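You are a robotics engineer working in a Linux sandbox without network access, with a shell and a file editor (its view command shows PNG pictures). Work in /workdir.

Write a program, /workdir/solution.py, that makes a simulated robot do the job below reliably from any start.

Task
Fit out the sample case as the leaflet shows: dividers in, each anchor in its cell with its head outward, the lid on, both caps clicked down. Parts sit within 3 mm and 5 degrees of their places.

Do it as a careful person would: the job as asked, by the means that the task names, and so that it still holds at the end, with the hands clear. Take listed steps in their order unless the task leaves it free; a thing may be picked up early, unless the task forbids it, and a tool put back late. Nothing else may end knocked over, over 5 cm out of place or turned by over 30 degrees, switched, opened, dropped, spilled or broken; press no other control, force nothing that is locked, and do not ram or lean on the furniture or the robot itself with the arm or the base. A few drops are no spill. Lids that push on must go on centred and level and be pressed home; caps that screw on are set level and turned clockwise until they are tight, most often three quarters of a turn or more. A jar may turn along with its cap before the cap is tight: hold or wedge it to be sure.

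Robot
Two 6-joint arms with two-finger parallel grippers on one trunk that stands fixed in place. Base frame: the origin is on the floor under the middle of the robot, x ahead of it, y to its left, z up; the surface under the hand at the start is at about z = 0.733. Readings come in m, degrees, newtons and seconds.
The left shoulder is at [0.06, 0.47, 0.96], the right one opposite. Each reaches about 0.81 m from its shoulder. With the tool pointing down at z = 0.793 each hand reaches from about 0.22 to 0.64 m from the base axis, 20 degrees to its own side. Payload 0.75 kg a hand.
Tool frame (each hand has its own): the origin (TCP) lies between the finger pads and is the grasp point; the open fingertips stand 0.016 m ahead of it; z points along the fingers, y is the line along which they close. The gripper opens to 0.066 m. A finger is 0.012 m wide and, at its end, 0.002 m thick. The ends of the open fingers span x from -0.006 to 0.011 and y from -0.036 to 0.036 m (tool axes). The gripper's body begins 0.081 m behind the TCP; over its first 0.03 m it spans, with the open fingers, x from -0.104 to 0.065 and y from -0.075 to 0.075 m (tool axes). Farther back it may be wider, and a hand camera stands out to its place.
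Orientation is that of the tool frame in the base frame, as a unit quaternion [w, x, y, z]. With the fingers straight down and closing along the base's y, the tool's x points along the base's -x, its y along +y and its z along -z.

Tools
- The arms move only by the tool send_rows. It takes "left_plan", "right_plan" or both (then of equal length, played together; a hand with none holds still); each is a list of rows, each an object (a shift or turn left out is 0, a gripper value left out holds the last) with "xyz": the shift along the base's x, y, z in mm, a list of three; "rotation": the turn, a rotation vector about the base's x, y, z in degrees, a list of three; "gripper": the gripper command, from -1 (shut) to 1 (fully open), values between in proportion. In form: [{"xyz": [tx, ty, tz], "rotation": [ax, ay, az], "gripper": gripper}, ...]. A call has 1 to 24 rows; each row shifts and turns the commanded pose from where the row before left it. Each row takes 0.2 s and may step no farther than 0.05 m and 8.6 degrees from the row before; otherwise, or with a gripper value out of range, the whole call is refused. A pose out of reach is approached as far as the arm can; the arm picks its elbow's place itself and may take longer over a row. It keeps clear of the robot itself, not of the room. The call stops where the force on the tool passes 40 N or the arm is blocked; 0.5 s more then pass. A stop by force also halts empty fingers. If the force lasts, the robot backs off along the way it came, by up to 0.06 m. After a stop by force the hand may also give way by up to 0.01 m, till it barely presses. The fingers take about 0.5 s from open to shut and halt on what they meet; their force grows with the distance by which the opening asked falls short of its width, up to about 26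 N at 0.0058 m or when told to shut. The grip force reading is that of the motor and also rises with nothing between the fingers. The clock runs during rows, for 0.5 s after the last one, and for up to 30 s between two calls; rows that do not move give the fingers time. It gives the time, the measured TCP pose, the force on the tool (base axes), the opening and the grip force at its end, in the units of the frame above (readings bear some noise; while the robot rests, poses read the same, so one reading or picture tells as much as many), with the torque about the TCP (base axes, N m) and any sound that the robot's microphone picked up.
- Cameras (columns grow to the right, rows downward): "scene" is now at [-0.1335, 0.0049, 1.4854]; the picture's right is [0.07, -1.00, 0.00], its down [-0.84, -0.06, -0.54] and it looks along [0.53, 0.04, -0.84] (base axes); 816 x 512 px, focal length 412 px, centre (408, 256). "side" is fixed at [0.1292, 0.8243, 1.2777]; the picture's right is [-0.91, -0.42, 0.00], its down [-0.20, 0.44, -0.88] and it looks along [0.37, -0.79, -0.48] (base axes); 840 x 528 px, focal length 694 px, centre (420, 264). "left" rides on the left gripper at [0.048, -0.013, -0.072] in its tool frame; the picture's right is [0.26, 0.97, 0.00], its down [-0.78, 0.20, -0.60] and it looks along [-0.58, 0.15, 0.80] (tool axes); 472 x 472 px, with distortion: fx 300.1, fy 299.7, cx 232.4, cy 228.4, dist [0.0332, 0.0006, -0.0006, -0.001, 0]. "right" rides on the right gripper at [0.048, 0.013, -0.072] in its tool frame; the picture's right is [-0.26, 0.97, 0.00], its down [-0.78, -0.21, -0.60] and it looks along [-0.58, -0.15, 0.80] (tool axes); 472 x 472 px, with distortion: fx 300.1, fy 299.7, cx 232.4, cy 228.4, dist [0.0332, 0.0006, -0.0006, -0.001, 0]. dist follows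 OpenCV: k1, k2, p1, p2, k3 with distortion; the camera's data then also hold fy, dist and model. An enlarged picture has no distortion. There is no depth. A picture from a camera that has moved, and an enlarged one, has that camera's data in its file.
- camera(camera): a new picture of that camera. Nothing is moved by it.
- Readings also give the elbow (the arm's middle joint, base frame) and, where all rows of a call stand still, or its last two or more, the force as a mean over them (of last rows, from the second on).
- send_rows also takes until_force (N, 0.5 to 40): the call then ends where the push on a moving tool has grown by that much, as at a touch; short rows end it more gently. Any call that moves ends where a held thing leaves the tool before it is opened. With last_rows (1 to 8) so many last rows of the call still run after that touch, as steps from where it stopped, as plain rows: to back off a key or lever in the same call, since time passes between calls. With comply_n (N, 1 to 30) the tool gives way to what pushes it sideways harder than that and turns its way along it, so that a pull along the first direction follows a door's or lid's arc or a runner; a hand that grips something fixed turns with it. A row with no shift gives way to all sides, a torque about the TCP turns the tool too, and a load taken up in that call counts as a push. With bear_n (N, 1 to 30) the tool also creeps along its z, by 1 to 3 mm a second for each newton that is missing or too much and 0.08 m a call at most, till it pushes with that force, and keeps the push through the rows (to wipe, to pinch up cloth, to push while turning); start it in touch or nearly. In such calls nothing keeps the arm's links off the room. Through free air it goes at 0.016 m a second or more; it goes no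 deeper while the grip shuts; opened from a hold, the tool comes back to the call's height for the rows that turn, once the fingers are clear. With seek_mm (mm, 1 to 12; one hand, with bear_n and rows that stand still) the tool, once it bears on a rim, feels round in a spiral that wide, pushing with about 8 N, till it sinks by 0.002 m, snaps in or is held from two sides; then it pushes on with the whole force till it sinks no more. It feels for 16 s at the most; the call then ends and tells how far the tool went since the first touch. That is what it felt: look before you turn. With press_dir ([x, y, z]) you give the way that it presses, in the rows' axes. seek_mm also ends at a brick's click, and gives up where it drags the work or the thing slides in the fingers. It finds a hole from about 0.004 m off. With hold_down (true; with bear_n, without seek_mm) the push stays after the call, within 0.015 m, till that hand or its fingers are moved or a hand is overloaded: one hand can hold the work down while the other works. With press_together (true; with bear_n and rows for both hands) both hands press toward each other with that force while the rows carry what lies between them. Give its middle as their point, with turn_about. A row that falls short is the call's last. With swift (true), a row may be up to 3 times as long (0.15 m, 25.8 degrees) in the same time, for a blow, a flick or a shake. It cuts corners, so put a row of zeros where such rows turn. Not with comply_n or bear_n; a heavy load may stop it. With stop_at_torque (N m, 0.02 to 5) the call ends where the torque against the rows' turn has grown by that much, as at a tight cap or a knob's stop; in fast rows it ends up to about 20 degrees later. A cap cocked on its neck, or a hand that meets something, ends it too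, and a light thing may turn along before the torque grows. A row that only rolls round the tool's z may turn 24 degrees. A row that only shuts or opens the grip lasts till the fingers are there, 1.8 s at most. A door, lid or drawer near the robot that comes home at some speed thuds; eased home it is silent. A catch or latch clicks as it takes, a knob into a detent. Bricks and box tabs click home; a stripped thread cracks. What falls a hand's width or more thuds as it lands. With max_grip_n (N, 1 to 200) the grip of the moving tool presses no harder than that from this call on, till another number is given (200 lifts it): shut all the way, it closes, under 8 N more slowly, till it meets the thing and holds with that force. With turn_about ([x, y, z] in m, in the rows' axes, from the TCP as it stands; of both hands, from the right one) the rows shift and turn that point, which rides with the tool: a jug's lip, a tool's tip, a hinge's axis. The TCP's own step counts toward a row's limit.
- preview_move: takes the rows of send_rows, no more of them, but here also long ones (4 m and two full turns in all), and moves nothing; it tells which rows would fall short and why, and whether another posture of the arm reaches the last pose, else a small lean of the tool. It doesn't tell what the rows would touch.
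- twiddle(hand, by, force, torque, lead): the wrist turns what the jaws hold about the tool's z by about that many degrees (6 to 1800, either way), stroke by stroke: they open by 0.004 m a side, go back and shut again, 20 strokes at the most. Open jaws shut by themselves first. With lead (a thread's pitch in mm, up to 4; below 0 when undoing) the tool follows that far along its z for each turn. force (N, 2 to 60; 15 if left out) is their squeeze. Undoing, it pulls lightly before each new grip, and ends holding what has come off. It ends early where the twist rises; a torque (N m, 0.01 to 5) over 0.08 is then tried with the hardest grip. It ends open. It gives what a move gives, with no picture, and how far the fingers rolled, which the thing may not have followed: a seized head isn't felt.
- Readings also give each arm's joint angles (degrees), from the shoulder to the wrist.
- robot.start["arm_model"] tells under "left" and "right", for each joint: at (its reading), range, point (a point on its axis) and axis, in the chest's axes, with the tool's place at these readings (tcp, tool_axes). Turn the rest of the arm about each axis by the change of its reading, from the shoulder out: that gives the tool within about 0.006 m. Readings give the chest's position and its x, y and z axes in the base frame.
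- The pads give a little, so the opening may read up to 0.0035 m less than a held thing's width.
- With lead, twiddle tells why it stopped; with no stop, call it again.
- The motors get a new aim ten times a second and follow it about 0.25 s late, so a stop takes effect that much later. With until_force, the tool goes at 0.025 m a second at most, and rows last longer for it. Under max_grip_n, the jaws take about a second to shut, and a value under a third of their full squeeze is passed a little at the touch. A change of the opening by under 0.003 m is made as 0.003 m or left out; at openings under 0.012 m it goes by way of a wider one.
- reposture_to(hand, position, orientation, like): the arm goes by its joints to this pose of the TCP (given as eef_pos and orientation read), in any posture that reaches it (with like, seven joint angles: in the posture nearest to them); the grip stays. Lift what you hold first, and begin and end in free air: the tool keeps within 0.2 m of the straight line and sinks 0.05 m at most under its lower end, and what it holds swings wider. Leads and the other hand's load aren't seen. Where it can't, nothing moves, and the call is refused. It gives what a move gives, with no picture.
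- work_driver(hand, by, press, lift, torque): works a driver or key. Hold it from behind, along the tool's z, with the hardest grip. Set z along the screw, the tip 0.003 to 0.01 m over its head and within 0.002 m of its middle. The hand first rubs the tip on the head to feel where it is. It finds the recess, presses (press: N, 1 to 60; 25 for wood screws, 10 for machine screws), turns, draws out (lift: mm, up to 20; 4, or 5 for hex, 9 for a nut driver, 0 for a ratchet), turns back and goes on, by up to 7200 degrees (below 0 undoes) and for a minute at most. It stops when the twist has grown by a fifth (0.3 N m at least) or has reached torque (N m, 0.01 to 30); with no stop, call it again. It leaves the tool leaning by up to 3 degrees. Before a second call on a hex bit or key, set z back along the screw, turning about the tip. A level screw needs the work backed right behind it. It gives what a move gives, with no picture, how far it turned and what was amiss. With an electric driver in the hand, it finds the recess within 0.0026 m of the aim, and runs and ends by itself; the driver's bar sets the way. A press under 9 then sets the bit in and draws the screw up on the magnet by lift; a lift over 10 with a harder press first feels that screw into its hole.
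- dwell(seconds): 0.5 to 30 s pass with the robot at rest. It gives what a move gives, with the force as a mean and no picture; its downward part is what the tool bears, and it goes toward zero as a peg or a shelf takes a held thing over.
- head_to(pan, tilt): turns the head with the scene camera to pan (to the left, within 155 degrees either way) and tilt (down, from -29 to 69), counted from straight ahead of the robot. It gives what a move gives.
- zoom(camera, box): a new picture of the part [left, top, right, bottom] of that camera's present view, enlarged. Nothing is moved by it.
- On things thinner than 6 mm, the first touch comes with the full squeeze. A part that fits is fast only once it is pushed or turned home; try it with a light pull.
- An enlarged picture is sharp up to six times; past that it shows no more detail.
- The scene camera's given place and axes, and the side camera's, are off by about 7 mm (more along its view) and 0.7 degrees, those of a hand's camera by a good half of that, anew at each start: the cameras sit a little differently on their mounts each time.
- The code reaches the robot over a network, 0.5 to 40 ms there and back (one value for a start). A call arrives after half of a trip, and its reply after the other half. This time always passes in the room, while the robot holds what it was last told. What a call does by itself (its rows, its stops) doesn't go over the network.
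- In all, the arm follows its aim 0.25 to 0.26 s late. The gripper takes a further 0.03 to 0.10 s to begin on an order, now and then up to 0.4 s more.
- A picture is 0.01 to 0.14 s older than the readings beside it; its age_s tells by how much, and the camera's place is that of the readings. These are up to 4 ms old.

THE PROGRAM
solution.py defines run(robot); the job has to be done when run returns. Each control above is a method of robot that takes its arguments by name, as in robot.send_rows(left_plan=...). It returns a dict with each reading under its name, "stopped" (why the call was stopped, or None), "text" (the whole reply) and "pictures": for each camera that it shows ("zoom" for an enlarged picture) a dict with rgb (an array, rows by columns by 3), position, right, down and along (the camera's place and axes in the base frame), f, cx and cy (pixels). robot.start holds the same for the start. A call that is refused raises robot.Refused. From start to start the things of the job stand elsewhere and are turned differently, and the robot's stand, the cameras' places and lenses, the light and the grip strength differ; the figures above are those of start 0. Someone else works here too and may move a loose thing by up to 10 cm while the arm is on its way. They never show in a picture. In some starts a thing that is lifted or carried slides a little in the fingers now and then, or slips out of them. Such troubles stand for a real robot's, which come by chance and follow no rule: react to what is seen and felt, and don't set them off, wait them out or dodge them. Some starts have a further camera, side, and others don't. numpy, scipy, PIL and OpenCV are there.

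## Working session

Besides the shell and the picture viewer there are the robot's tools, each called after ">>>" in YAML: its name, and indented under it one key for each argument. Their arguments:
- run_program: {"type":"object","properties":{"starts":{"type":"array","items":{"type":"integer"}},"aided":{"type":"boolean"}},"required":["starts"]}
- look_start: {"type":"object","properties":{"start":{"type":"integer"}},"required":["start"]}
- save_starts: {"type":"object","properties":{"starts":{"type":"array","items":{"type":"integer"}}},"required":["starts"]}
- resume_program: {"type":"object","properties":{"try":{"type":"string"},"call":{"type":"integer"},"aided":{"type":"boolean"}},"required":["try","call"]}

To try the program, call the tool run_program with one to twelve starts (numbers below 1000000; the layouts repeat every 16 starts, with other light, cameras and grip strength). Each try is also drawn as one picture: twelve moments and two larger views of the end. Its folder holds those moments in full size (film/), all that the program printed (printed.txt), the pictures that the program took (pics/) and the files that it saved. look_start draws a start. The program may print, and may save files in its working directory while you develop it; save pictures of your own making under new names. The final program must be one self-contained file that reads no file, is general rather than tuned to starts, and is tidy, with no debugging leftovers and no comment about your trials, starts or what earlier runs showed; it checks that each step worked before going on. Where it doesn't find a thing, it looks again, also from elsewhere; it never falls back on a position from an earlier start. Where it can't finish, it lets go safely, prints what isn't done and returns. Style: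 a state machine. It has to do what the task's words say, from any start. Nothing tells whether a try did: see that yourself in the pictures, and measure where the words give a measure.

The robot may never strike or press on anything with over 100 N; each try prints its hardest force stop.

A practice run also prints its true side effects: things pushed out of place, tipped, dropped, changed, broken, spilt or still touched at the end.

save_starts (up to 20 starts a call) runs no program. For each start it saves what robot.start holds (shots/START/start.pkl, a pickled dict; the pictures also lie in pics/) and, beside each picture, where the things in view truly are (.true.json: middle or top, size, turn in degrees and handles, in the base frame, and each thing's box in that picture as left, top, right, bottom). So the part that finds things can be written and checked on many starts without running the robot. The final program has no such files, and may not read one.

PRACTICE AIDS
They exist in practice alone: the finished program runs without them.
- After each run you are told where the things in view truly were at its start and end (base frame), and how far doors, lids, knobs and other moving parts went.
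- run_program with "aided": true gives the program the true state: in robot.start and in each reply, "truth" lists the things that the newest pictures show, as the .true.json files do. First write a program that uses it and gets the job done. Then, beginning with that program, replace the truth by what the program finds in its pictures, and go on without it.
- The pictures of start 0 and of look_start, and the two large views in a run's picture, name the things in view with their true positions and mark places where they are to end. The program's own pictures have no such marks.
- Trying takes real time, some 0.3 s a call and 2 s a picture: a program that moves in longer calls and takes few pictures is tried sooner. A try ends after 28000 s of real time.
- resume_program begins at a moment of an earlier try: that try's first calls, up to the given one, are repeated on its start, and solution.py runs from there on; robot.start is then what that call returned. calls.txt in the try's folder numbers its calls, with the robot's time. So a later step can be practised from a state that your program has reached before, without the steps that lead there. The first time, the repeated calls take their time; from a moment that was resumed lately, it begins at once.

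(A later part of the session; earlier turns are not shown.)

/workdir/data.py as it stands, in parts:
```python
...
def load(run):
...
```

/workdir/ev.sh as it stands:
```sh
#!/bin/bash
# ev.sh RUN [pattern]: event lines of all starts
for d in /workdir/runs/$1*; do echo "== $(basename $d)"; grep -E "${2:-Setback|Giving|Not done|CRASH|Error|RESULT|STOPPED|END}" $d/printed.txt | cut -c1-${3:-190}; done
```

```bash
cd /workdir && ./ev.sh 022 "ROLLED|INSPECT|TRUE" 230 | head -100
```

```text
== 022_start0
 907 1176 INSPECT x [-0.8  0.8 -0.2  0.7  1.1 -0.7 -0.2 -0.8 -0.7  0.1] y [-0.3 -0.4 -3.6 -2.7 -0.2 -0.7  2.8  3.8  0.   1.1] not seated ['lid', 'first cap', 'second cap']
 907 1176    TRUE x [-1.5  0.7  0.6  0.8  2.   0.5  0.7 -0.6 -0.2  0. ] y [-0.9 -0.1 -3.9 -2.9  0.1 -0.   3.2  3.9 -0.1  0.9]
 926 1208 ROLLED gold hook anchor left 7 [0.8 3.1] [ 0.7 -0.1 -0.1] -> [-0.  -4.9] [-0.1 -5.1 -0.1]
 946 1240 ROLLED gold countersunk anchor left 0 [1.1 3.5] [2.  0.1 0.4] -> [ 1.5 -0.1] [ 2.   0.1 -0.6]
 968 1286 ROLLED silver eye anchor right 7 [-0.9  2.8] [ 0.5 -0.  -0.1] -> [-0.8 -2.7] [ 0.6 -3.  -0.1]
 987 1312 ROLLED silver stud anchor right 0 [-0.6  3.6] [-0.2 -0.1 -0.1] -> [-0.7  1.4] [-0.3  1.9 -0.1]
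 993 1326 INSPECT x [-0.7  0.2 -0.1  0.8  1.3 -0.7 -0.1 -0.7 -0.7  0.1] y [-0.3 -5.1 -3.5 -2.6  0.  -3.2  3.   3.8  1.4  1.2] not seated ['lid', 'first cap', 'second cap']
 993 1326    TRUE x [-1.5 -0.1  0.6  0.8  2.   0.6  0.7 -0.6 -0.3  0. ] y [-0.9 -5.1 -3.9 -2.9  0.1 -3.   3.2  3.9  1.9  0.9]
1025 1374 ROLLED gold hook anchor left 7 [ 0.2 -5.1] [-0.1 -5.1 -0.1] -> [ 0.9 -0.1] [ 0.7 -0.1 -0.1]
1045 1406 ROLLED gold dome anchor left 0 [-0.1 -3.9] [ 0.6 -3.9 -0.2] -> [ 0.  -3.9] [ 0.6 -3.9 -0.2]
1074 1450 ROLLED gold stud anchor left 7 [ 0.9 -3. ] [ 0.8 -2.9 -0.1] -> [0.7 0.1] [ 1.7  0.1 -0.1]
1101 1491 ROLLED silver eye anchor left 7 [-0.7 -2.9] [ 0.6 -3.  -0.1] -> [-1.1  3.4] [ 0.4  3.  -0.1]
1132 1546 ROLLED silver hook anchor right 0 [-0.3  3.3] [ 0.7  3.2 -0.1] -> [-0.1  0.3] [ 0.8  0.2 -0.1]
1153 1576 ROLLED silver dome anchor right 7 [-0.8  4. ] [-0.6  3.9 -0.2] -> [-0.5 -0.2] [-0.5 -0.1 -0.2]
1158 1589 INSPECT x [-0.7  1.  -0.   0.8  1.3 -0.9 -0.2 -0.7 -0.7  0.1] y [-0.3 -0.  -3.6  0.1  0.1  3.1  0.1 -0.2  1.4  1.3] not seated ['lid', 'first cap', 'second cap']
1158 1589    TRUE x [-1.5  0.7  0.6  1.7  2.   0.4  0.8 -0.5 -0.3  0. ] y [-0.9 -0.1 -3.9  0.1  0.1  3.   0.2 -0.1  1.9  0.9]
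1180 1629 ROLLED gold dome anchor left 0 [-0.  -3.6] [ 0.6 -3.9 -0.2] -> [0.3 1.5] [ 0.4  1.1 -0.2]
1201 1658 ROLLED silver eye anchor left 7 [-1.   3.1] [ 0.4  3.  -0.1] -> [-1.1  3.4] [ 0.4  3.  -0.1]
1206 1671 INSPECT x [-0.8  1.   0.   0.7  1.3 -1.2 -0.2 -0.8 -0.8  0. ] y [-0.4 -0.   2.   0.1  0.   2.9  0.  -0.2  1.4  1.2] not seated ['lid', 'first cap', 'second cap']
1206 1671    TRUE x [-1.5  0.7  0.4  1.7  2.   0.4  0.8 -0.5 -0.3  0. ] y [-0.9 -0.1  1.1  0.1  0.1  3.   0.2 -0.1  1.9  0.9]
1235 1717 ROLLED gold dome anchor left 0 [0. 2.] [ 0.4  1.1 -0.2] -> [0.2 1.6] [ 0.4  1.1 -0.2]
1255 1750 ROLLED silver eye anchor left 7 [-1.2  2.9] [ 0.4  3.  -0.1] -> [-1.1  0.5] [-0.5 -0.1 -0.1]
1259 1758 INSPECT x [-0.8  1.   0.   0.7  1.3 -1.1 -0.3 -0.8 -0.8  0. ] y [-0.3  0.   2.1  0.1  0.1  0.4  0.1 -0.2  1.4  1.2] not seated ['lid', 'first cap', 'second cap']
1259 1758    TRUE x [-1.5  0.7  0.4  1.7  2.  -0.5  0.8 -0.5 -0.3  0. ] y [-0.9 -0.1  1.1  0.1  0.1 -0.1  0.2 -0.1  1.9  0.9]
1282 1796 ROLLED gold dome anchor left 0 [0.  2.1] [ 0.4  1.1 -0.2] -> [0.1 1.6] [ 0.4  1.1 -0.2]
1287 1810 INSPECT x [-0.8  1.   0.1  0.6  1.3 -1.1 -0.3 -0.9 -0.8 -0. ] y [-0.4 -0.   1.8  0.1  0.   0.3  0.  -0.3  1.4  1.2] not seated ['lid', 'first cap', 'second cap']
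1287 1810    TRUE x [-1.5  0.7  0.4  1.7  2.  -0.5  0.8 -0.5 -0.3  0. ] y [-0.9 -0.1  1.1  0.1  0.1 -0.1  0.2 -0.1  1.9  0.9]
== 022_start2
 871 1155 INSPECT x [ 0.6 -0.3  0.5  0.7  0.1  0.5 -0.2  0.2  0.2] y [ 3.4 -4.7 -3.8 -3.1  3.1  2.  -3.8  2.5  5. ] not seated ['gold countersunk anchor', 'lid', 'first cap', 'second cap']
 871 1155    TRUE x [ 0.  -1.7 -0.4  0.5  0.1  0.1 -1.2 -0.7 -0.9] y [ 3.2 -5.1 -3.9 -2.9  3.   1.2 -4.2  2.8  4.8]
== 022_start3
 867 1092 INSPECT x [-0.1  1.5  1.6  0.7 -0.2 -0.   0.2 -0.1  0.2  0.7] y [-0.8  1.3  0.8 -0.5  1.3 -0.4  2.6 -0.5  2.7  0.2] not seated ['lid', 'first cap', 'second cap']
 867 1092    TRUE x [-0.2  1.3  2.5  1.1 -0.3  0.7  0.4  0.5  0.1  0.8] y [-2.   0.8  0.1 -1.   1.  -0.   2.2 -0.   3.  -0. ]
 887 1125 ROLLED gold hook anchor left 7 [1.5 4.8] [ 1.3  0.8 -0.1] -> [ 1.  -4.3] [ 1.4 -4.2 -1.1]
 905 1148 ROLLED gold dome anchor left 0 [ 1.5 -3. ] [ 2.5  0.1 -0.2] -> [1.6 0.7] [ 2.5  0.1 -0.2]
 924 1179 ROLLED gold stud anchor left 7 [ 0.5 -4.1] [ 1.1 -1.  -0.1] -> [0.9 3.5] [ 1.1  3.  -0.1]
 947 1213 ROLLED gold countersunk anchor left 0 [-0.3  4.5] [-0.3  1.   0.4] -> [-0.2 -3.5] [-0.2 -4.  -0.6]
 976 1260 ROLLED silver eye anchor right 7 [-0.1  3.1] [ 0.7 -0.  -0.1] -> [-0.1  3.3] [ 0.7  3.  -0.1]
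 981 1273 INSPECT x [-0.   1.1  1.9  0.9 -0.1 -0.1  0.2  0.   0.3  0.8] y [-0.8 -4.2  0.5  3.6 -3.5  3.1  2.8 -0.5  2.7  0.3] not seated ['lid', 'first cap', 'second cap']
 981 1273    TRUE x [-0.2  1.4  2.5  1.1 -0.2  0.7  0.4  0.5  0.1  0.8] y [-2.  -4.2  0.1  3.  -4.   3.   3.2 -0.   3.  -0. ]
1001 1310 ROLLED gold hook anchor left 7 [ 1.1 -4.2] [ 1.4 -4.2 -1.1] -> [1.4 1.5] [ 1.3  1.8 -0.1]
1020 1343 ROLLED gold stud anchor left 7 [0.6 3.7] [ 1.1  3.  -0.1] -> [0.8 3.8] [ 1.1  3.  -0.1]
1046 1376 ROLLED gold countersunk anchor left 0 [-0.2 -3.7] [-0.2 -4.  -0.6] -> [-0.2  0.4] [ 0.7  0.  -0.6]
1070 1406 ROLLED silver eye anchor left 7 [-0.4  3. ] [ 0.7  3.  -0.1] -> [ 0.1 -0.7] [ 0.7 -1.  -0.1]
1096 1445 ROLLED silver hook anchor left 0 [0.2 3.1] [ 0.4  3.2 -0.1] -> [ 0.2 -0.2] [ 0.4 -0.8 -0.1]
1120 1491 ROLLED silver stud anchor right 0 [0.1 2.5] [ 0.1  3.  -0.1] -> [0.3 2.7] [ 0.1  3.  -0.1]
1125 1504 INSPECT x [-0.1  1.7  1.8  0.9 -0.1 -0.   0.3 -0.   0.2  0.7] y [-0.8  1.5  0.7  3.7  0.4 -0.9  0.1 -0.4  2.6  0.4] not seated ['lid', 'first cap', 'second cap']
1125 1504    TRUE x [-0.2  1.3  2.5  1.   0.7  0.7  0.4  0.5  0.1  0.8] y [-2.   1.8  0.1  4.   0.  -1.  -0.8 -0.   3.  -0. ]
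1144 1533 ROLLED gold stud anchor left 7 [0.9 3.7] [ 1.   4.  -0.1] -> [ 0.7 -0.7] [ 1.1 -1.  -0.1]
1165 1571 ROLLED silver stud anchor right 0 [0.1 2.4] [ 0.1  3.  -0.1] -> [0.2 2.6] [ 0.1  3.  -0.1]
1171 1585 INSPECT x [ 0.   1.7  1.9  0.9 -0.1  0.1  0.3  0.   0.1  0.7] y [-0.8  1.5  0.7 -0.9  0.4 -0.9  0.1 -0.5  2.5  0.3] not seated ['lid', 'first cap', 'second cap']
1171 1585    TRUE x [-0.2  1.3  2.5  1.1  0.7  0.7  0.4  0.5  0.1  0.8] y [-2.   1.8  0.1 -1.   0.  -1.  -0.8 -0.   3.  -0. ]
1192 1622 ROLLED silver stud anchor right 0 [0.1 2.5] [ 0.1  3.  -0.1] -> [0.2 2.6] [ 0.1  3.  -0.1]
1198 1636 INSPECT x [ 0.   1.8  1.9  1.  -0.1  0.   0.3  0.   0.1  0.7] y [-0.8  1.5  0.7 -0.9  0.4 -0.9  0.1 -0.5  2.5  0.3] not seated ['lid', 'first cap', 'second cap']
1198 1636    TRUE x [-0.2  1.3  2.5  1.1  0.7  0.7  0.4  0.5  0.1  0.8] y [-2.   1.8  0.1 -1.   0.  -1.  -0.8 -0.   3.  -0. ]
1221 1674 ROLLED silver stud anchor right 0 [0.1 2.5] [ 0.1  3.  -0.1] -> [0.2 2.6] [ 0.1  3.  -0.1]
1226 1686 INSPECT x [ 0.1  1.8  1.9  1.  -0.1  0.   0.3  0.   0.1  0.7] y [-0.7  1.5  0.7 -0.9  0.4 -0.9  0.1 -0.5  2.5  0.3] not seated ['lid', 'first cap', 'second cap']
1226 1686    TRUE x [-0.2  1.3  2.5  1.1  0.7  0.7  0.4  0.5  0.1  0.8] y [-2.   1.8  0.1 -1.   0.  -1.  -0.8 -0.   3.  -0. ]
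1249 1725 ROLLED silver stud anchor right 0 [0.1 2.5] [ 0.1  3.  -0.1] -> [0.1 2.6] [ 0.1  3.  -0.1]
1255 1739 INSPECT x [ 0.1  1.8  1.9  1.  -0.1  0.   0.3  0.   0.1  0.7] y [-0.8  1.5  0.7 -0.9  0.4 -0.9  0.1 -0.5  2.5  0.3] not seated ['lid', 'first cap', 'second cap']
1255 1739    TRUE x [-0.2  1.3  2.5  1.1  0.7  0.7  0.4  0.5  0.1  0.8] y [-2.   1.8  0.1 -1.   0.  -1.  -0.8 -0.   3.  -0. ]
1275 1773 ROLLED silver stud anchor right 0 [0.1 2.5] [ 0.1  3.  -0.1] -> [0.1 2.5] [ 0.1  3.  -0.1]
1280 1786 INSPECT x [ 0.   1.8  1.9  1.  -0.1  0.   0.3  0.  -0.   0.7] y [-0.8  1.5  0.7 -0.9  0.4 -0.9  0.1 -0.4  2.5  0.3] not seated ['lid', 'first cap', 'second cap']
1280 1786    TRUE x [-0.2  1.3  2.5  1.1  0.7  0.7  0.4  0.5  0.1  0.8] y [-2.   1.8  0.1 -1.   0.  -1.  -0.8 -0.   3.  -0. ]
1301 1822 ROLLED silver stud anchor right 0 [-0.   2.5] [ 0.1  3.  -0.1] -> [ 0.  -2.9] [ 0.2 -3.  -0.1]
1307 1835 INSPECT x [ 0.   1.8  1.9  0.9 -0.1  0.   0.3  0.  -0.2  0.7] y [-0.7  1.5  0.6 -0.9  0.4 -0.9  0.1 -0.4 -3.   0.3] not seated ['lid', 'first cap', 'second cap']
1307 1835    TRUE x [-0.2  1.3  2.5  1.1  0.7  0.7  0.4  0.5  0.2  0.8] y [-2.   1.8  0.1 -1.   0.  -1.  -0.8 -0.  -3.  -0. ]
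1329 1870 ROLLED silver stud anchor right 0 [-0.2 -3. ] [ 0.2 -3.  -0.1] -> [-0.2 -2.9] [ 0.2 -3.  -0.1]
1333 1877 INSPECT x [ 0.   1.8  1.8  1.  -0.1  0.   0.3  0.  -0.2  0.7] y [-0.8  1.5  0.6 -0.9  0.4 -0.9  0.1 -0.5 -2.9  0.3] not seated ['lid', 'first cap', 'second cap']
1333 1877    TRUE x [-0.2  1.3  2.5  1.1  0.7  0.7  0.4  0.5  0.2  0.8] y [-2.   1.8  0.1 -1.   0.  -1.  -0.8 -0.  -3.  -0. ]
1540 2179 INSPECT x [ 0.6  0.7 -2.2 -1.3 -4.2 -2.  -1.7 -2.8 -1.1] y [-5.1 -5.8 -3.1 -2.  -5.9  4.1 -5.6 -0.6 -1.8] not seated ['gold eye anchor', 'second cap'] [ 0.9  0.2  0.   0.9 -0.5 -0. ] [-0.7  0.3 -0.  -0.7  0.3 -0. ]
1540 2179    TRUE x [ 0.4  0.8 -2.5 -3.7 -3.4 -1.  -1.1 -2.5 -1.5] y [-6.  -6.9 -3.1 -2.2 -6.2  3.1 -6.2 -1.3 -2.3]
== 022_start5
 768  967 INSPECT x [ 1.1 -0.3 -0.3  0.5 -0.4  0.  -0.3  0.3  0.9] y [-0.3 -0.3  0.9  1.  -0.8  2.9  2.2 -2.2  0.3] not seated ['gold eye anchor', 'lid', 'first cap', 'second cap']
 768  967    TRUE x [ 1.   0.5 -0.5  0.5  1.   1.  -0.5  0.5  0.5] y [ 0.8  0.   1.   1.  -1.   2.2  2.  -3.   0. ]
 789 1001 ROLLED gold hook anchor left 7 [1.1 3.2] [ 1.   0.8 -0.1] -> [ 0.2 -4.7] [ 1.  -4.2 -0.1]
 807 1025 ROLLED gold dome anchor left 0 [-0.3 -3.8] [0.5 0.  0.8] -> [-0.1 -3.8] [ 0.5 -3.   0.8]
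 825 1048 ROLLED gold stud anchor left 7 [-0.2 -2.6] [-0.5  1.   0.9] -> [-0.2  0.4] [-0.5  1.  -0.1]
 844 1078 ROLLED gold countersunk anchor left 0 [0.5 4.5] [0.5 1.  0.4] -> [0.6 0.9] [0.5 1.  0.4]
 867 1122 ROLLED silver eye anchor right 7 [-0.5  2.7] [ 1.  -1.   0.9] -> [-0.4  3.9] [ 1.   4.  -0.1]
 872 1134 INSPECT x [ 0.6 -0.1 -0.   0.7 -0.1  0.1 -0.2  0.5  1. ] y [-4.8 -4.2  0.2  1.   3.4  3.   2.2 -2.1  0.2] not seated ['gold eye anchor', 'lid', 'first cap', 'second cap']
 872 1134    TRUE x [ 1.   0.5 -0.5  0.5  1.   1.  -0.5  0.5  0.5] y [-4.2 -3.   1.   1.   4.   2.2  2.  -3.   0. ]
 881 1134 INSPECT x [ 0.6 -0.1 -0.1  0.7 -0.1  0.1 -0.2  0.4  1. ] y [-4.8 -4.2  0.2  1.   3.4  3.   2.2 -2.1  0.2] not seated ['gold eye anchor', 'lid', 'first cap', 'second cap']
 881 1134    TRUE x [ 1.   0.5 -0.5  0.5  1.   1.  -0.5  0.5  0.5] y [-4.2 -3.   1.   1.   4.   2.2  2.  -3.   0. ]
== 022_start7
== 022_start9
```

```bash
cd /workdir && cat tmp/t20.py; ./py tmp/t20.py 022_start0 | tail -12 | cut -c1-250; echo; ./py tmp/t20.py 022_start3 | tail -14 | cut -c1-250; awk '/SEAT lid/{f=1} f' runs/022_start3/printed.txt | grep -v " go \| look " | cut -c1-230 | head -50
```

```text
import pickle,sys,numpy as np
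from core import *
log=pickle.load(open(f'runs/{sys.argv[1]}/log.pkl','rb'))
def tpose(t): return shift(*np.array(t['centre']) * 1000) @ turn(z=t['yaw'] * DEG)
last={};t=0;H={}
for i,(n,k,o) in enumerate(log):
    t=o.get('time',t)
    T={x['name']:x for x in o.get('truth') or []}
    if 'wooden sample case' in T and o.get('pictures'):
        C=tpose(T['wooden sample case'])
        for nm,x in T.items():
            if 'anchor' in nm or 'case' in nm:
                L=inverse(C)@tpose(x) if 'anchor' in nm else C
                if 'anchor' in nm and (abs(L[0,3])>80 or abs(L[1,3])>90 or L[2,3]>-6): continue
                v=np.r_[L[:2,3].round(0),np.array(x['size'])*1000] if 'size' in x else L[:2,3].round(0)
                if nm not in last or np.abs(v-last[nm]).max()>(1.1 if 'anchor' in nm else .5): H.setdefault(nm,[]).append((i,int(t),*v.round().astype(int).tolist())); last[nm]=v
for k,v in H.items(): print(k,v[-14:])
print(x)
wooden sample case [(245, 335, 392, 4, 271, 193, 50), (247, 337, 380, 14, 271, 193, 50), (249, 339, 367, 26, 271, 193, 50), (251, 341, 352, 36, 271, 193, 50), (257, 347, 352, 37, 271, 193, 50), (307, 413, 352, 38, 271, 193, 50), (311, 417, 352, 37, 2
gold eye anchor [(556, 710, -57, 71, 24, 28, 99)]
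gold hook anchor [(589, 750, -56, 35, 24, 29, 99), (638, 811, -56, 32, 24, 29, 99), (814, 1051, -54, 35, 24, 29, 99), (924, 1207, -55, 30, 24, 29, 99), (1023, 1373, -54, 35, 24, 29, 99)]
gold dome anchor [(636, 811, -56, -4, 24, 24, 98), (1178, 1628, -55, 1, 24, 24, 98)]
gold stud anchor [(664, 848, -55, -36, 24, 24, 98), (701, 896, -55, -39, 24, 24, 98), (1072, 1449, -54, -36, 24, 24, 98)]
gold countersunk anchor [(701, 896, -54, -72, 24, 24, 98)]
silver eye anchor [(742, 953, 56, 70, 24, 28, 99), (814, 1051, 56, 72, 24, 28, 99), (966, 1285, 56, 69, 24, 28, 99), (1099, 1490, 55, 75, 24, 28, 99), (1253, 1750, 55, 72, 24, 28, 99)]
silver hook anchor [(778, 1001, 56, 37, 24, 29, 99), (814, 1051, 56, 40, 24, 29, 99), (1130, 1546, 56, 37, 24, 29, 99), (1340, 1892, 56, 40, 24, 29, 99)]
silver dome anchor [(814, 1051, 55, -3, 24, 24, 98), (869, 1120, 55, 4, 24, 24, 98), (1151, 1575, 55, 0, 24, 24, 98)]
silver stud anchor [(869, 1120, 55, -39, 24, 24, 98), (899, 1161, 55, -36, 24, 24, 98), (985, 1311, 55, -34, 24, 24, 98)]
silver countersunk anchor [(899, 1161, 56, -71, 24, 24, 98)]
{'name': 'silver eye anchor', 'centre': [0.422, -0.02, 0.75], 'size': [0.024, 0.028, 0.099], 'yaw': -163.0, 'tilt': 85, 'foot_top_z': [0.731, 0.77]}

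wooden sample case [(185, 247, 495, -21, 271, 193, 50), (187, 249, 479, -16, 271, 193, 50), (189, 252, 460, -11, 271, 193, 50), (191, 254, 442, -6, 271, 193, 50), (193, 256, 424, 0, 271, 193, 50), (195, 258, 406, 6, 271, 193, 50), (197, 260, 390, 13,
gold eye anchor [(521, 639, -56, 71, 24, 28, 99), (1377, 1952, -57, 67, 24, 28, 99)]
gold hook anchor [(549, 671, -55, 33, 24, 29, 99), (593, 732, -55, 31, 24, 29, 99), (742, 925, -54, 36, 24, 29, 99), (885, 1125, -54, 31, 24, 29, 99), (999, 1310, -54, 37, 24, 29, 99), (1377, 1952, -54, 30, 24, 29, 99)]
gold dome anchor [(593, 732, -54, 1, 24, 24, 98), (1377, 1952, -55, -6, 24, 24, 98)]
gold stud anchor [(634, 781, -54, -36, 24, 24, 98), (922, 1178, -54, -33, 24, 24, 98), (1142, 1533, -54, -37, 24, 24, 98), (1377, 1952, -57, -39, 24, 24, 98)]
gold countersunk anchor [(664, 823, -56, -70, 24, 24, 98), (945, 1213, -56, -76, 24, 24, 98), (1044, 1375, -55, -72, 24, 24, 98), (1377, 1952, -59, -74, 24, 24, 98)]
silver eye anchor [(710, 882, 56, 71, 24, 28, 99), (974, 1260, 56, 75, 24, 28, 99), (1068, 1406, 56, 71, 24, 28, 99), (1377, 1952, 52, 67, 24, 28, 99)]
silver hook anchor [(742, 925, 55, 39, 24, 29, 99), (1094, 1445, 55, 36, 24, 29, 99), (1364, 1936, 55, 40, 24, 29, 99)]
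silver dome anchor [(782, 976, 56, 0, 24, 24, 98), (1377, 1952, 55, -6, 24, 24, 98)]
silver stud anchor [(831, 1043, 56, -33, 24, 24, 98), (1299, 1821, 56, -39, 24, 24, 98), (1377, 1952, 54, -34, 24, 24, 98), (1532, 2179, 53, -37, 24, 24, 98)]
silver countersunk anchor [(861, 1084, 56, -72, 24, 24, 98), (1377, 1952, 56, -74, 24, 24, 98), (1532, 2179, 54, -74, 24, 24, 98)]
{'name': 'silver eye anchor', 'centre': [0.423, -0.028, 0.754], 'size': [0.024, 0.028, 0.099], 'yaw': -89.0, 'tilt': 85, 'foot_top_z': [0.738, 0.77]}
1333 1877 SEAT lid right [24.  0.]
1346 1901   gap 0 -> 11.7 23.6
1366 1937   sink (15.700000000000003, 8.700000000000003) [-0.7  0.   8.3 -0.6  0.   8.3]
1370 1942   sink (2.700000000000003,) [-1.  -0.4  2.5 -0.2 -0.4  2. ]
1374 1946   sink (-1,) [-0.2  0.5  0.4 -0.2  0.5  0.3]
1375 1950   gap 29.7 -> 29.7 0.0
1379 1952 SEATED lid [ 0.9  0.9  0.   0.9 -0.4 -0. ] true None
1379 1952 SEAT first cap right [0. 0.]
1401 1986   gap 0 -> 18.9 23.5
1416 2001   sink (12.200000000000003, 5.200000000000003) [ 0.2  0.3  6.3  0.7 -0.5  6.3]
1420 2005   sink (-0.7999999999999972,) [0.4 0.8 2.1 0.3 1.1 2. ]
1424 2009   sink (-1,) [0.3 0.8 2.2 0.2 0.7 2.2]
1427 2015   pressed 5 False [ 353.51 -101.31   63.34] [[356.0, -104.8, 798.8], [356.1, -104.8, 799.2], [355.9, -104.6, 799.2]] [-3.0, -1.9, 7.1]
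1428 2016   gap 32.9 -> 33.0 0.1
1432 2018 SEATED first cap [-0.5  0.2 -0.  -0.5  0.2 -0. ] true None
1455 2053   pressed 10 False [353.06 -86.65  76.52] [[355.0, -95.3, 811.4], [355.4, -95.4, 811.7], [357.0, -94.1, 812.7]] [-1.4, -2.3, 13.8]
1456 2056    SOUND heard: snap
1458 2058   pressed 16 False [353.21 -87.04  74.75] [[357.0, -93.5, 810.8], [356.8, -94.1, 810.9], [357.1, -94.5, 810.9]] [1.2, -1.3, 16.4]
1461 2064   pressed 22 False [353.23 -87.24  74.47] [[357.3, -94.9, 810.7], [357.2, -94.7, 810.6], [357.1, -94.7, 810.6]] [2.0, 0.0, 24.6]
1464 2070   pressed 28 False [353.23 -87.9   75.17] [[357.5, -95.0, 810.7], [357.0, -95.5, 811.1], [357.1, -95.4, 811.3]] [1.3, 0.6, 30.9]
1467 2077   pressed 33 False [353.74 -88.49  74.57] [[357.5, -95.9, 810.8], [357.3, -96.2, 810.7], [357.6, -96.0, 810.7]] [3.6, 3.9, 36.0]
1471 2079 CLICKED first cap right False [-0.8  0.2 -0.  -0.8  0.2 -0. ]
1488 2103   pressed 10 False [348.68 -89.63  75.54] [[354.1, -95.3, 811.0], [354.0, -95.3, 811.0], [353.5, -96.3, 811.1]] [-1.3, -1.3, 14.4]
1491 2108   pressed 16 False [348.38 -91.48  75.35] [[353.7, -96.6, 810.9], [353.4, -97.9, 810.9], [353.2, -98.2, 810.9]] [2.1, 0.9, 19.9]
1494 2113   pressed 22 False [349.3  -92.26  75.18] [[353.7, -98.5, 810.8], [352.7, -99.3, 810.9], [354.1, -99.0, 810.7]] [-4.5, -6.9, 24.6]
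1497 2120   pressed 28 False [350.1  -93.64  75.39] [[354.3, -99.5, 810.7], [354.8, -100.4, 810.9], [354.9, -100.4, 810.9]] [-0.8, -3.2, 31.6]
1500 2127   pressed 33 False [350.32 -93.82  75.32] [[355.3, -101.0, 810.9], [355.0, -100.6, 810.8], [355.1, -100.6, 810.8]] [2.0, -0.3, 36.3]
1504 2129 CLICKED first cap right False [-0.8  0.1 -0.  -0.8  0.1 -0. ]
1523 2160   pressed 10 False [355.26 -99.14  74.25] [[358.3, -102.2, 810.9], [358.3, -102.5, 810.9], [358.3, -102.4, 810.8]] [-3.1, -4.2, 13.0]
1526 2164   pressed 16 False [355.27 -99.74  74.26] [[358.6, -102.2, 810.9], [359.1, -102.2, 810.7], [358.3, -103.0, 810.8]] [2.0, 2.5, 20.0]
1528 2168    STOPPED stopped in row 4 (right hand): the force on the tool passed its limit at 40 N (the readings are from after the stop); the commanded pose is now the measured one
Setback: the right arm stopped: stopped in row 4 (right hand): the force on the tool passed its limit at 40 N (the readings are from after the stop); the commanded pose is now the measured one.
1540 2179 INSPECT x [ 0.6  0.7 -2.2 -1.3 -4.2 -2.  -1.7 -2.8 -1.1] y [-5.1 -5.8 -3.1 -2.  -5.9  4.1 -5.6 -0.6 -1.8] not seated ['gold eye anchor', 'second cap'] [ 0.9  0.2  0.   0.9 -0.5 -0. ] [-0.7  0.3 -0.  -0.7  0.3 -0. ]
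1540 2179    TRUE x [ 0.4  0.8 -2.5 -3.7 -3.4 -1.  -1.1 -2.5 -1.5] y [-6.  -6.9 -3.1 -2.2 -6.2  3.1 -6.2 -1.3 -2.3]
1540 2179 SURVEY missing ['gold eye anchor'] case [357.  31.] -93 True -93.0
1544 2194 SEARCH left missing ['gold eye anchor']
1547 2198 SEARCH left missing ['gold eye anchor']
CRASH
Traceback (most recent call last):
  File "solution.py", line 2223, in run
    try: (globals().get('main') or _real_run)(RB)
         ~~~~~~~~~~~~~~~~~~~~~~~~~~~~~~~~~~~~^^^^
  File "solution.py", line 2161, in run
    Job(robot).run()
    ~~~~~~~~~~~~~~^^
  File "solution.py", line 2209, in f
    r = real(self, *a, **k)
  File "solution.py", line 2019, in run
    state = state()
  File "solution.py", line 2074, in search
```

```bash
cd /workdir && cat > tmp/t22.py <<'E'
import pickle,sys,numpy as np
np.set_printoptions(precision=1,suppress=True,linewidth=220)
log=pickle.load(open(f'runs/{sys.argv[1]}/log.pkl','rb'))
a,b=int(sys.argv[2]),int(sys.argv[3])
for i in range(a,b+1):
    n,k,o=log[i]
    if n=='send_rows':
        s='left' if 'left_plan' in k else 'right'; P=k[s+'_plan']
        X=np.array([r.get('xyz',[0,0,0]) for r in P]); R=np.array([r.get('rotation',[0,0,0]) for r in P])
        print(i,'%.1f'%o['time'],s[0],len(P),'cmd',X.sum(0),R.sum(0),'1st',X[0],[r['gripper'] for r in P if 'gripper' in r],'->',np.array(o[s+'_eef_pos'])*1000,'F',o[s+'_force'],'gap',o[s+'_finger_gap'],o['stopped'] and o['stopped'][:60])
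    else:
        T={x['name']:x for x in o.get('truth') or []}
        if k.get('camera')=='scene': print(i,n,[(T[x]['centre'],T[x]['yaw'],T[x].get('tilt'),T[x]['foot_top_z']) for x in ['wooden sample case']+sys.argv[4:] if x in T])
E
./py tmp/t22.py 022_start3 1358 1379 | cut -c1-220; sed -n '/^1358/,/^1379/p' runs/022_start3/printed.txt | cut -c1-200 | head -20; ./py tmp/t22.py 022_start0 1322 1342 | cut -c1-220
```

```text
1358 1930.5 r 4 cmd [-1.9 -3.5 -4.8] [-0.3  0.4 -0.5] 1st [-1.4 -3.5 -4.4] [] -> [347.8  28.2 814.2] F [6.4, 16.7, -6.3] gap 0.0117 None
1359 1931.8 r 4 cmd [0.7 2.2 2.8] [ 0.2 -0.2  0.6] 1st [0.8 1.6 1.7] [] -> [347.6  28.7 814. ] F [5.2, 13.0, -7.8] gap 0.0117 None
1361 zoom [([0.353, 0.028, 0.762], -91.0, 0, [0.737, 0.787])]
1363 1936.9 r 8 cmd [ -1.5  -4.7 -25.1] [-1.5  0.6 -0.4] 1st [ 0.4  0.1 -6.6] [] -> [347.   29.6 807. ] F [1.4, 3.4, 0.3] gap 0.0117 None
1365 zoom [([0.353, 0.028, 0.762], -91.0, 0, [0.737, 0.787])]
1367 1941.7 r 6 cmd [ 2.8  1.2 -3.5] [ 0.4 -0.2 -0.1] 1st [0.  2.3 1.2] [] -> [347.2  29.  801.1] F [-3.3, -8.1, 0.9] gap 0.0117 None
1369 zoom [([0.353, 0.028, 0.762], -91.0, 0, [0.737, 0.787])]
1371 1946.0 r 5 cmd [-0.7 -2.2 -5.8] [-0.5  0.1  0.3] 1st [-2.5  0.7 -1.2] [] -> [347.5  29.9 799.1] F [1.0, 5.1, 2.3] gap 0.0117 None
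1373 zoom [([0.353, 0.028, 0.762], -91.0, 0, [0.737, 0.787])]
1375 1950.5 r 2 cmd [0 0 0] [0 0 0] 1st [0 0 0] [-0.09999999999999987] -> [351.4  27.6 800.8] F [-1.1, -4.7, 0.0] gap 0.0297 None
1376 1952.5 r 7 cmd [ 3.8  4.6 51.7] [ 1.8 -1.2 -0.2] 1st [ 4.1  6.  24.4] [] -> [354.1  30.  837.5] F [-0.2, -1.8, -5.6] gap 0.0297 None
1378 zoom [([0.36, 0.027, 0.762], -93.0, 0, [0.737, 0.787])]
1358 1930   go [341.  32.  77.] miss [ 0.2 -1.1 -2.2 -0.4  0.  -0.1]
1359 1932   go [341.  32.  77.] miss [ 0.  -0.6 -2.4 -0.1  0.1 -0. ]
1362 1932 look r lid 0.81 0.89 0.79 0.64 0.95 0.93 dh [ 0.1  0.2  0.2  0.   0.  -0.1] grip [ 0.1 -0.6 -1.3  0.1  1.3 -0.2]
1363 1937   go [342.  32.  68.] miss [-0.7  0.3 -0.1 -0.  -0.1  0. ]
1366 1937 look r lid 0.78 0.90 0.75 0.72 0.95 0.80 dh [-0.1 -0.3 -0.3 -0.2 -0.1 -0. ] grip [ 0.2 -0.6 -1.3  0.2  1.2 -0.1]
1366 1937   sink (15.700000000000003, 8.700000000000003) [-0.7  0.   8.3 -0.6  0.   8.3]
1367 1942   go [342.  32.  62.] miss [-0.4 -0.6 -0.3 -0.1 -0.  -0.2]
1370 1942 look r lid 0.83 0.91 0.74 0.66 0.94 0.85 dh [-0.1  0.3 -0.2  0.1  0.1 -0. ] grip [ 0.2 -0.6 -1.3  0.1  1.3 -0.2]
1370 1942   sink (2.700000000000003,) [-1.  -0.4  2.5 -0.2 -0.4  2. ]
1371 1946   go [342.  32.  58.] miss [-0.3  0.5  1.3  0.1 -0.2 -0. ]
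1374 1946 look r lid 0.84 0.90 0.73 0.68 0.93 0.83 dh [0.1 0.  0.1 0.1 0.1 0.1] grip [ 0.2 -0.5 -1.4 -0.1  1.2 -0.2]
1374 1946   sink (-1,) [-0.2  0.5  0.4 -0.2  0.5  0.3]
1375 1950   gap 29.7 -> 29.7 0.0
1376 1952   go [345.  31.  91.] miss [ 2.7  2.7  6.6  0.6 -0.8  0.3]
1379 1952 look r lid 0.49 0.71 0.64 0.42 0.90 0.84 dh [ 0.  -0.9  0.5  0.  -0.   0. ]
1323 1873.0 r 8 cmd [ -1.7  -6.2 -27.8] [-2.3  0.6  0.1] 1st [ -0.6  -3.2 -15.7] [] -> [339.2  43.1 805.8] F [-3.1, -8.7, 0.2] gap 0.0116 None
1325 zoom [([0.352, 0.038, 0.758], -92.0, 0, [0.733, 0.783])]
1327 1878.0 r 7 cmd [ 1.4 -1.1 -6. ] [ 0.   0.3 -0.3] 1st [-0.3 -0.4  1. ] [] -> [339.2  43.8 801.1] F [1.7, 3.0, 0.3] gap 0.0116 None
1329 zoom [([0.352, 0.038, 0.758], -92.0, 0, [0.733, 0.783])]
1331 1882.9 r 6 cmd [-1.7  1.  -3.8] [-0.1 -0.2  0.4] 1st [-1.5  1.3  2.1] [] -> [338.4  43.1 797.2] F [0.8, 1.7, -0.1] gap 0.0116 None
1333 zoom [([0.352, 0.038, 0.758], -92.0, 0, [0.733, 0.783])]
1335 1887.5 r 5 cmd [-8.5 -3.6 -8.4] [-0.4  2.4 -0.9] 1st [-1.  -0.6  2.7] [] -> [337.9  43.1 795.6] F [3.5, 3.5, 2.2] gap 0.0116 None
1336 1888.7 r 3 cmd [ 6.7  5.9 16.9] [ 1.2 -2.   0.9] 1st [1.7 4.1 9.5] [] -> [337.9  42.9 795.7] F [3.4, 4.6, -8.4] gap 0.0116 None
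1337 1889.6 r 2 cmd [2.5 0.9 3.8] [ 0.1 -0.8  0.3] 1st [2.5 0.9 3.8] [] -> [337.7  43.1 796.8] F [2.2, 5.8, -6.2] gap 0.0116 None
1338 1890.7 r 2 cmd [0 0 0] [0 0 0] 1st [0 0 0] [-0.10303030303030303] -> [338.9  41.8 797.3] F [3.8, 8.4, -4.5] gap 0.0296 None
1339 1892.7 r 7 cmd [ 1.5  0.6 39.7] [ 0.5 -0.6  0.3] 1st [ 1.6  1.9 12.4] [] -> [340.3  43.6 831.7] F [-0.8, -0.6, -5.6] gap 0.0296 None
1341 zoom [([0.352, 0.038, 0.758], -92.0, 0, [0.733, 0.783])]
```

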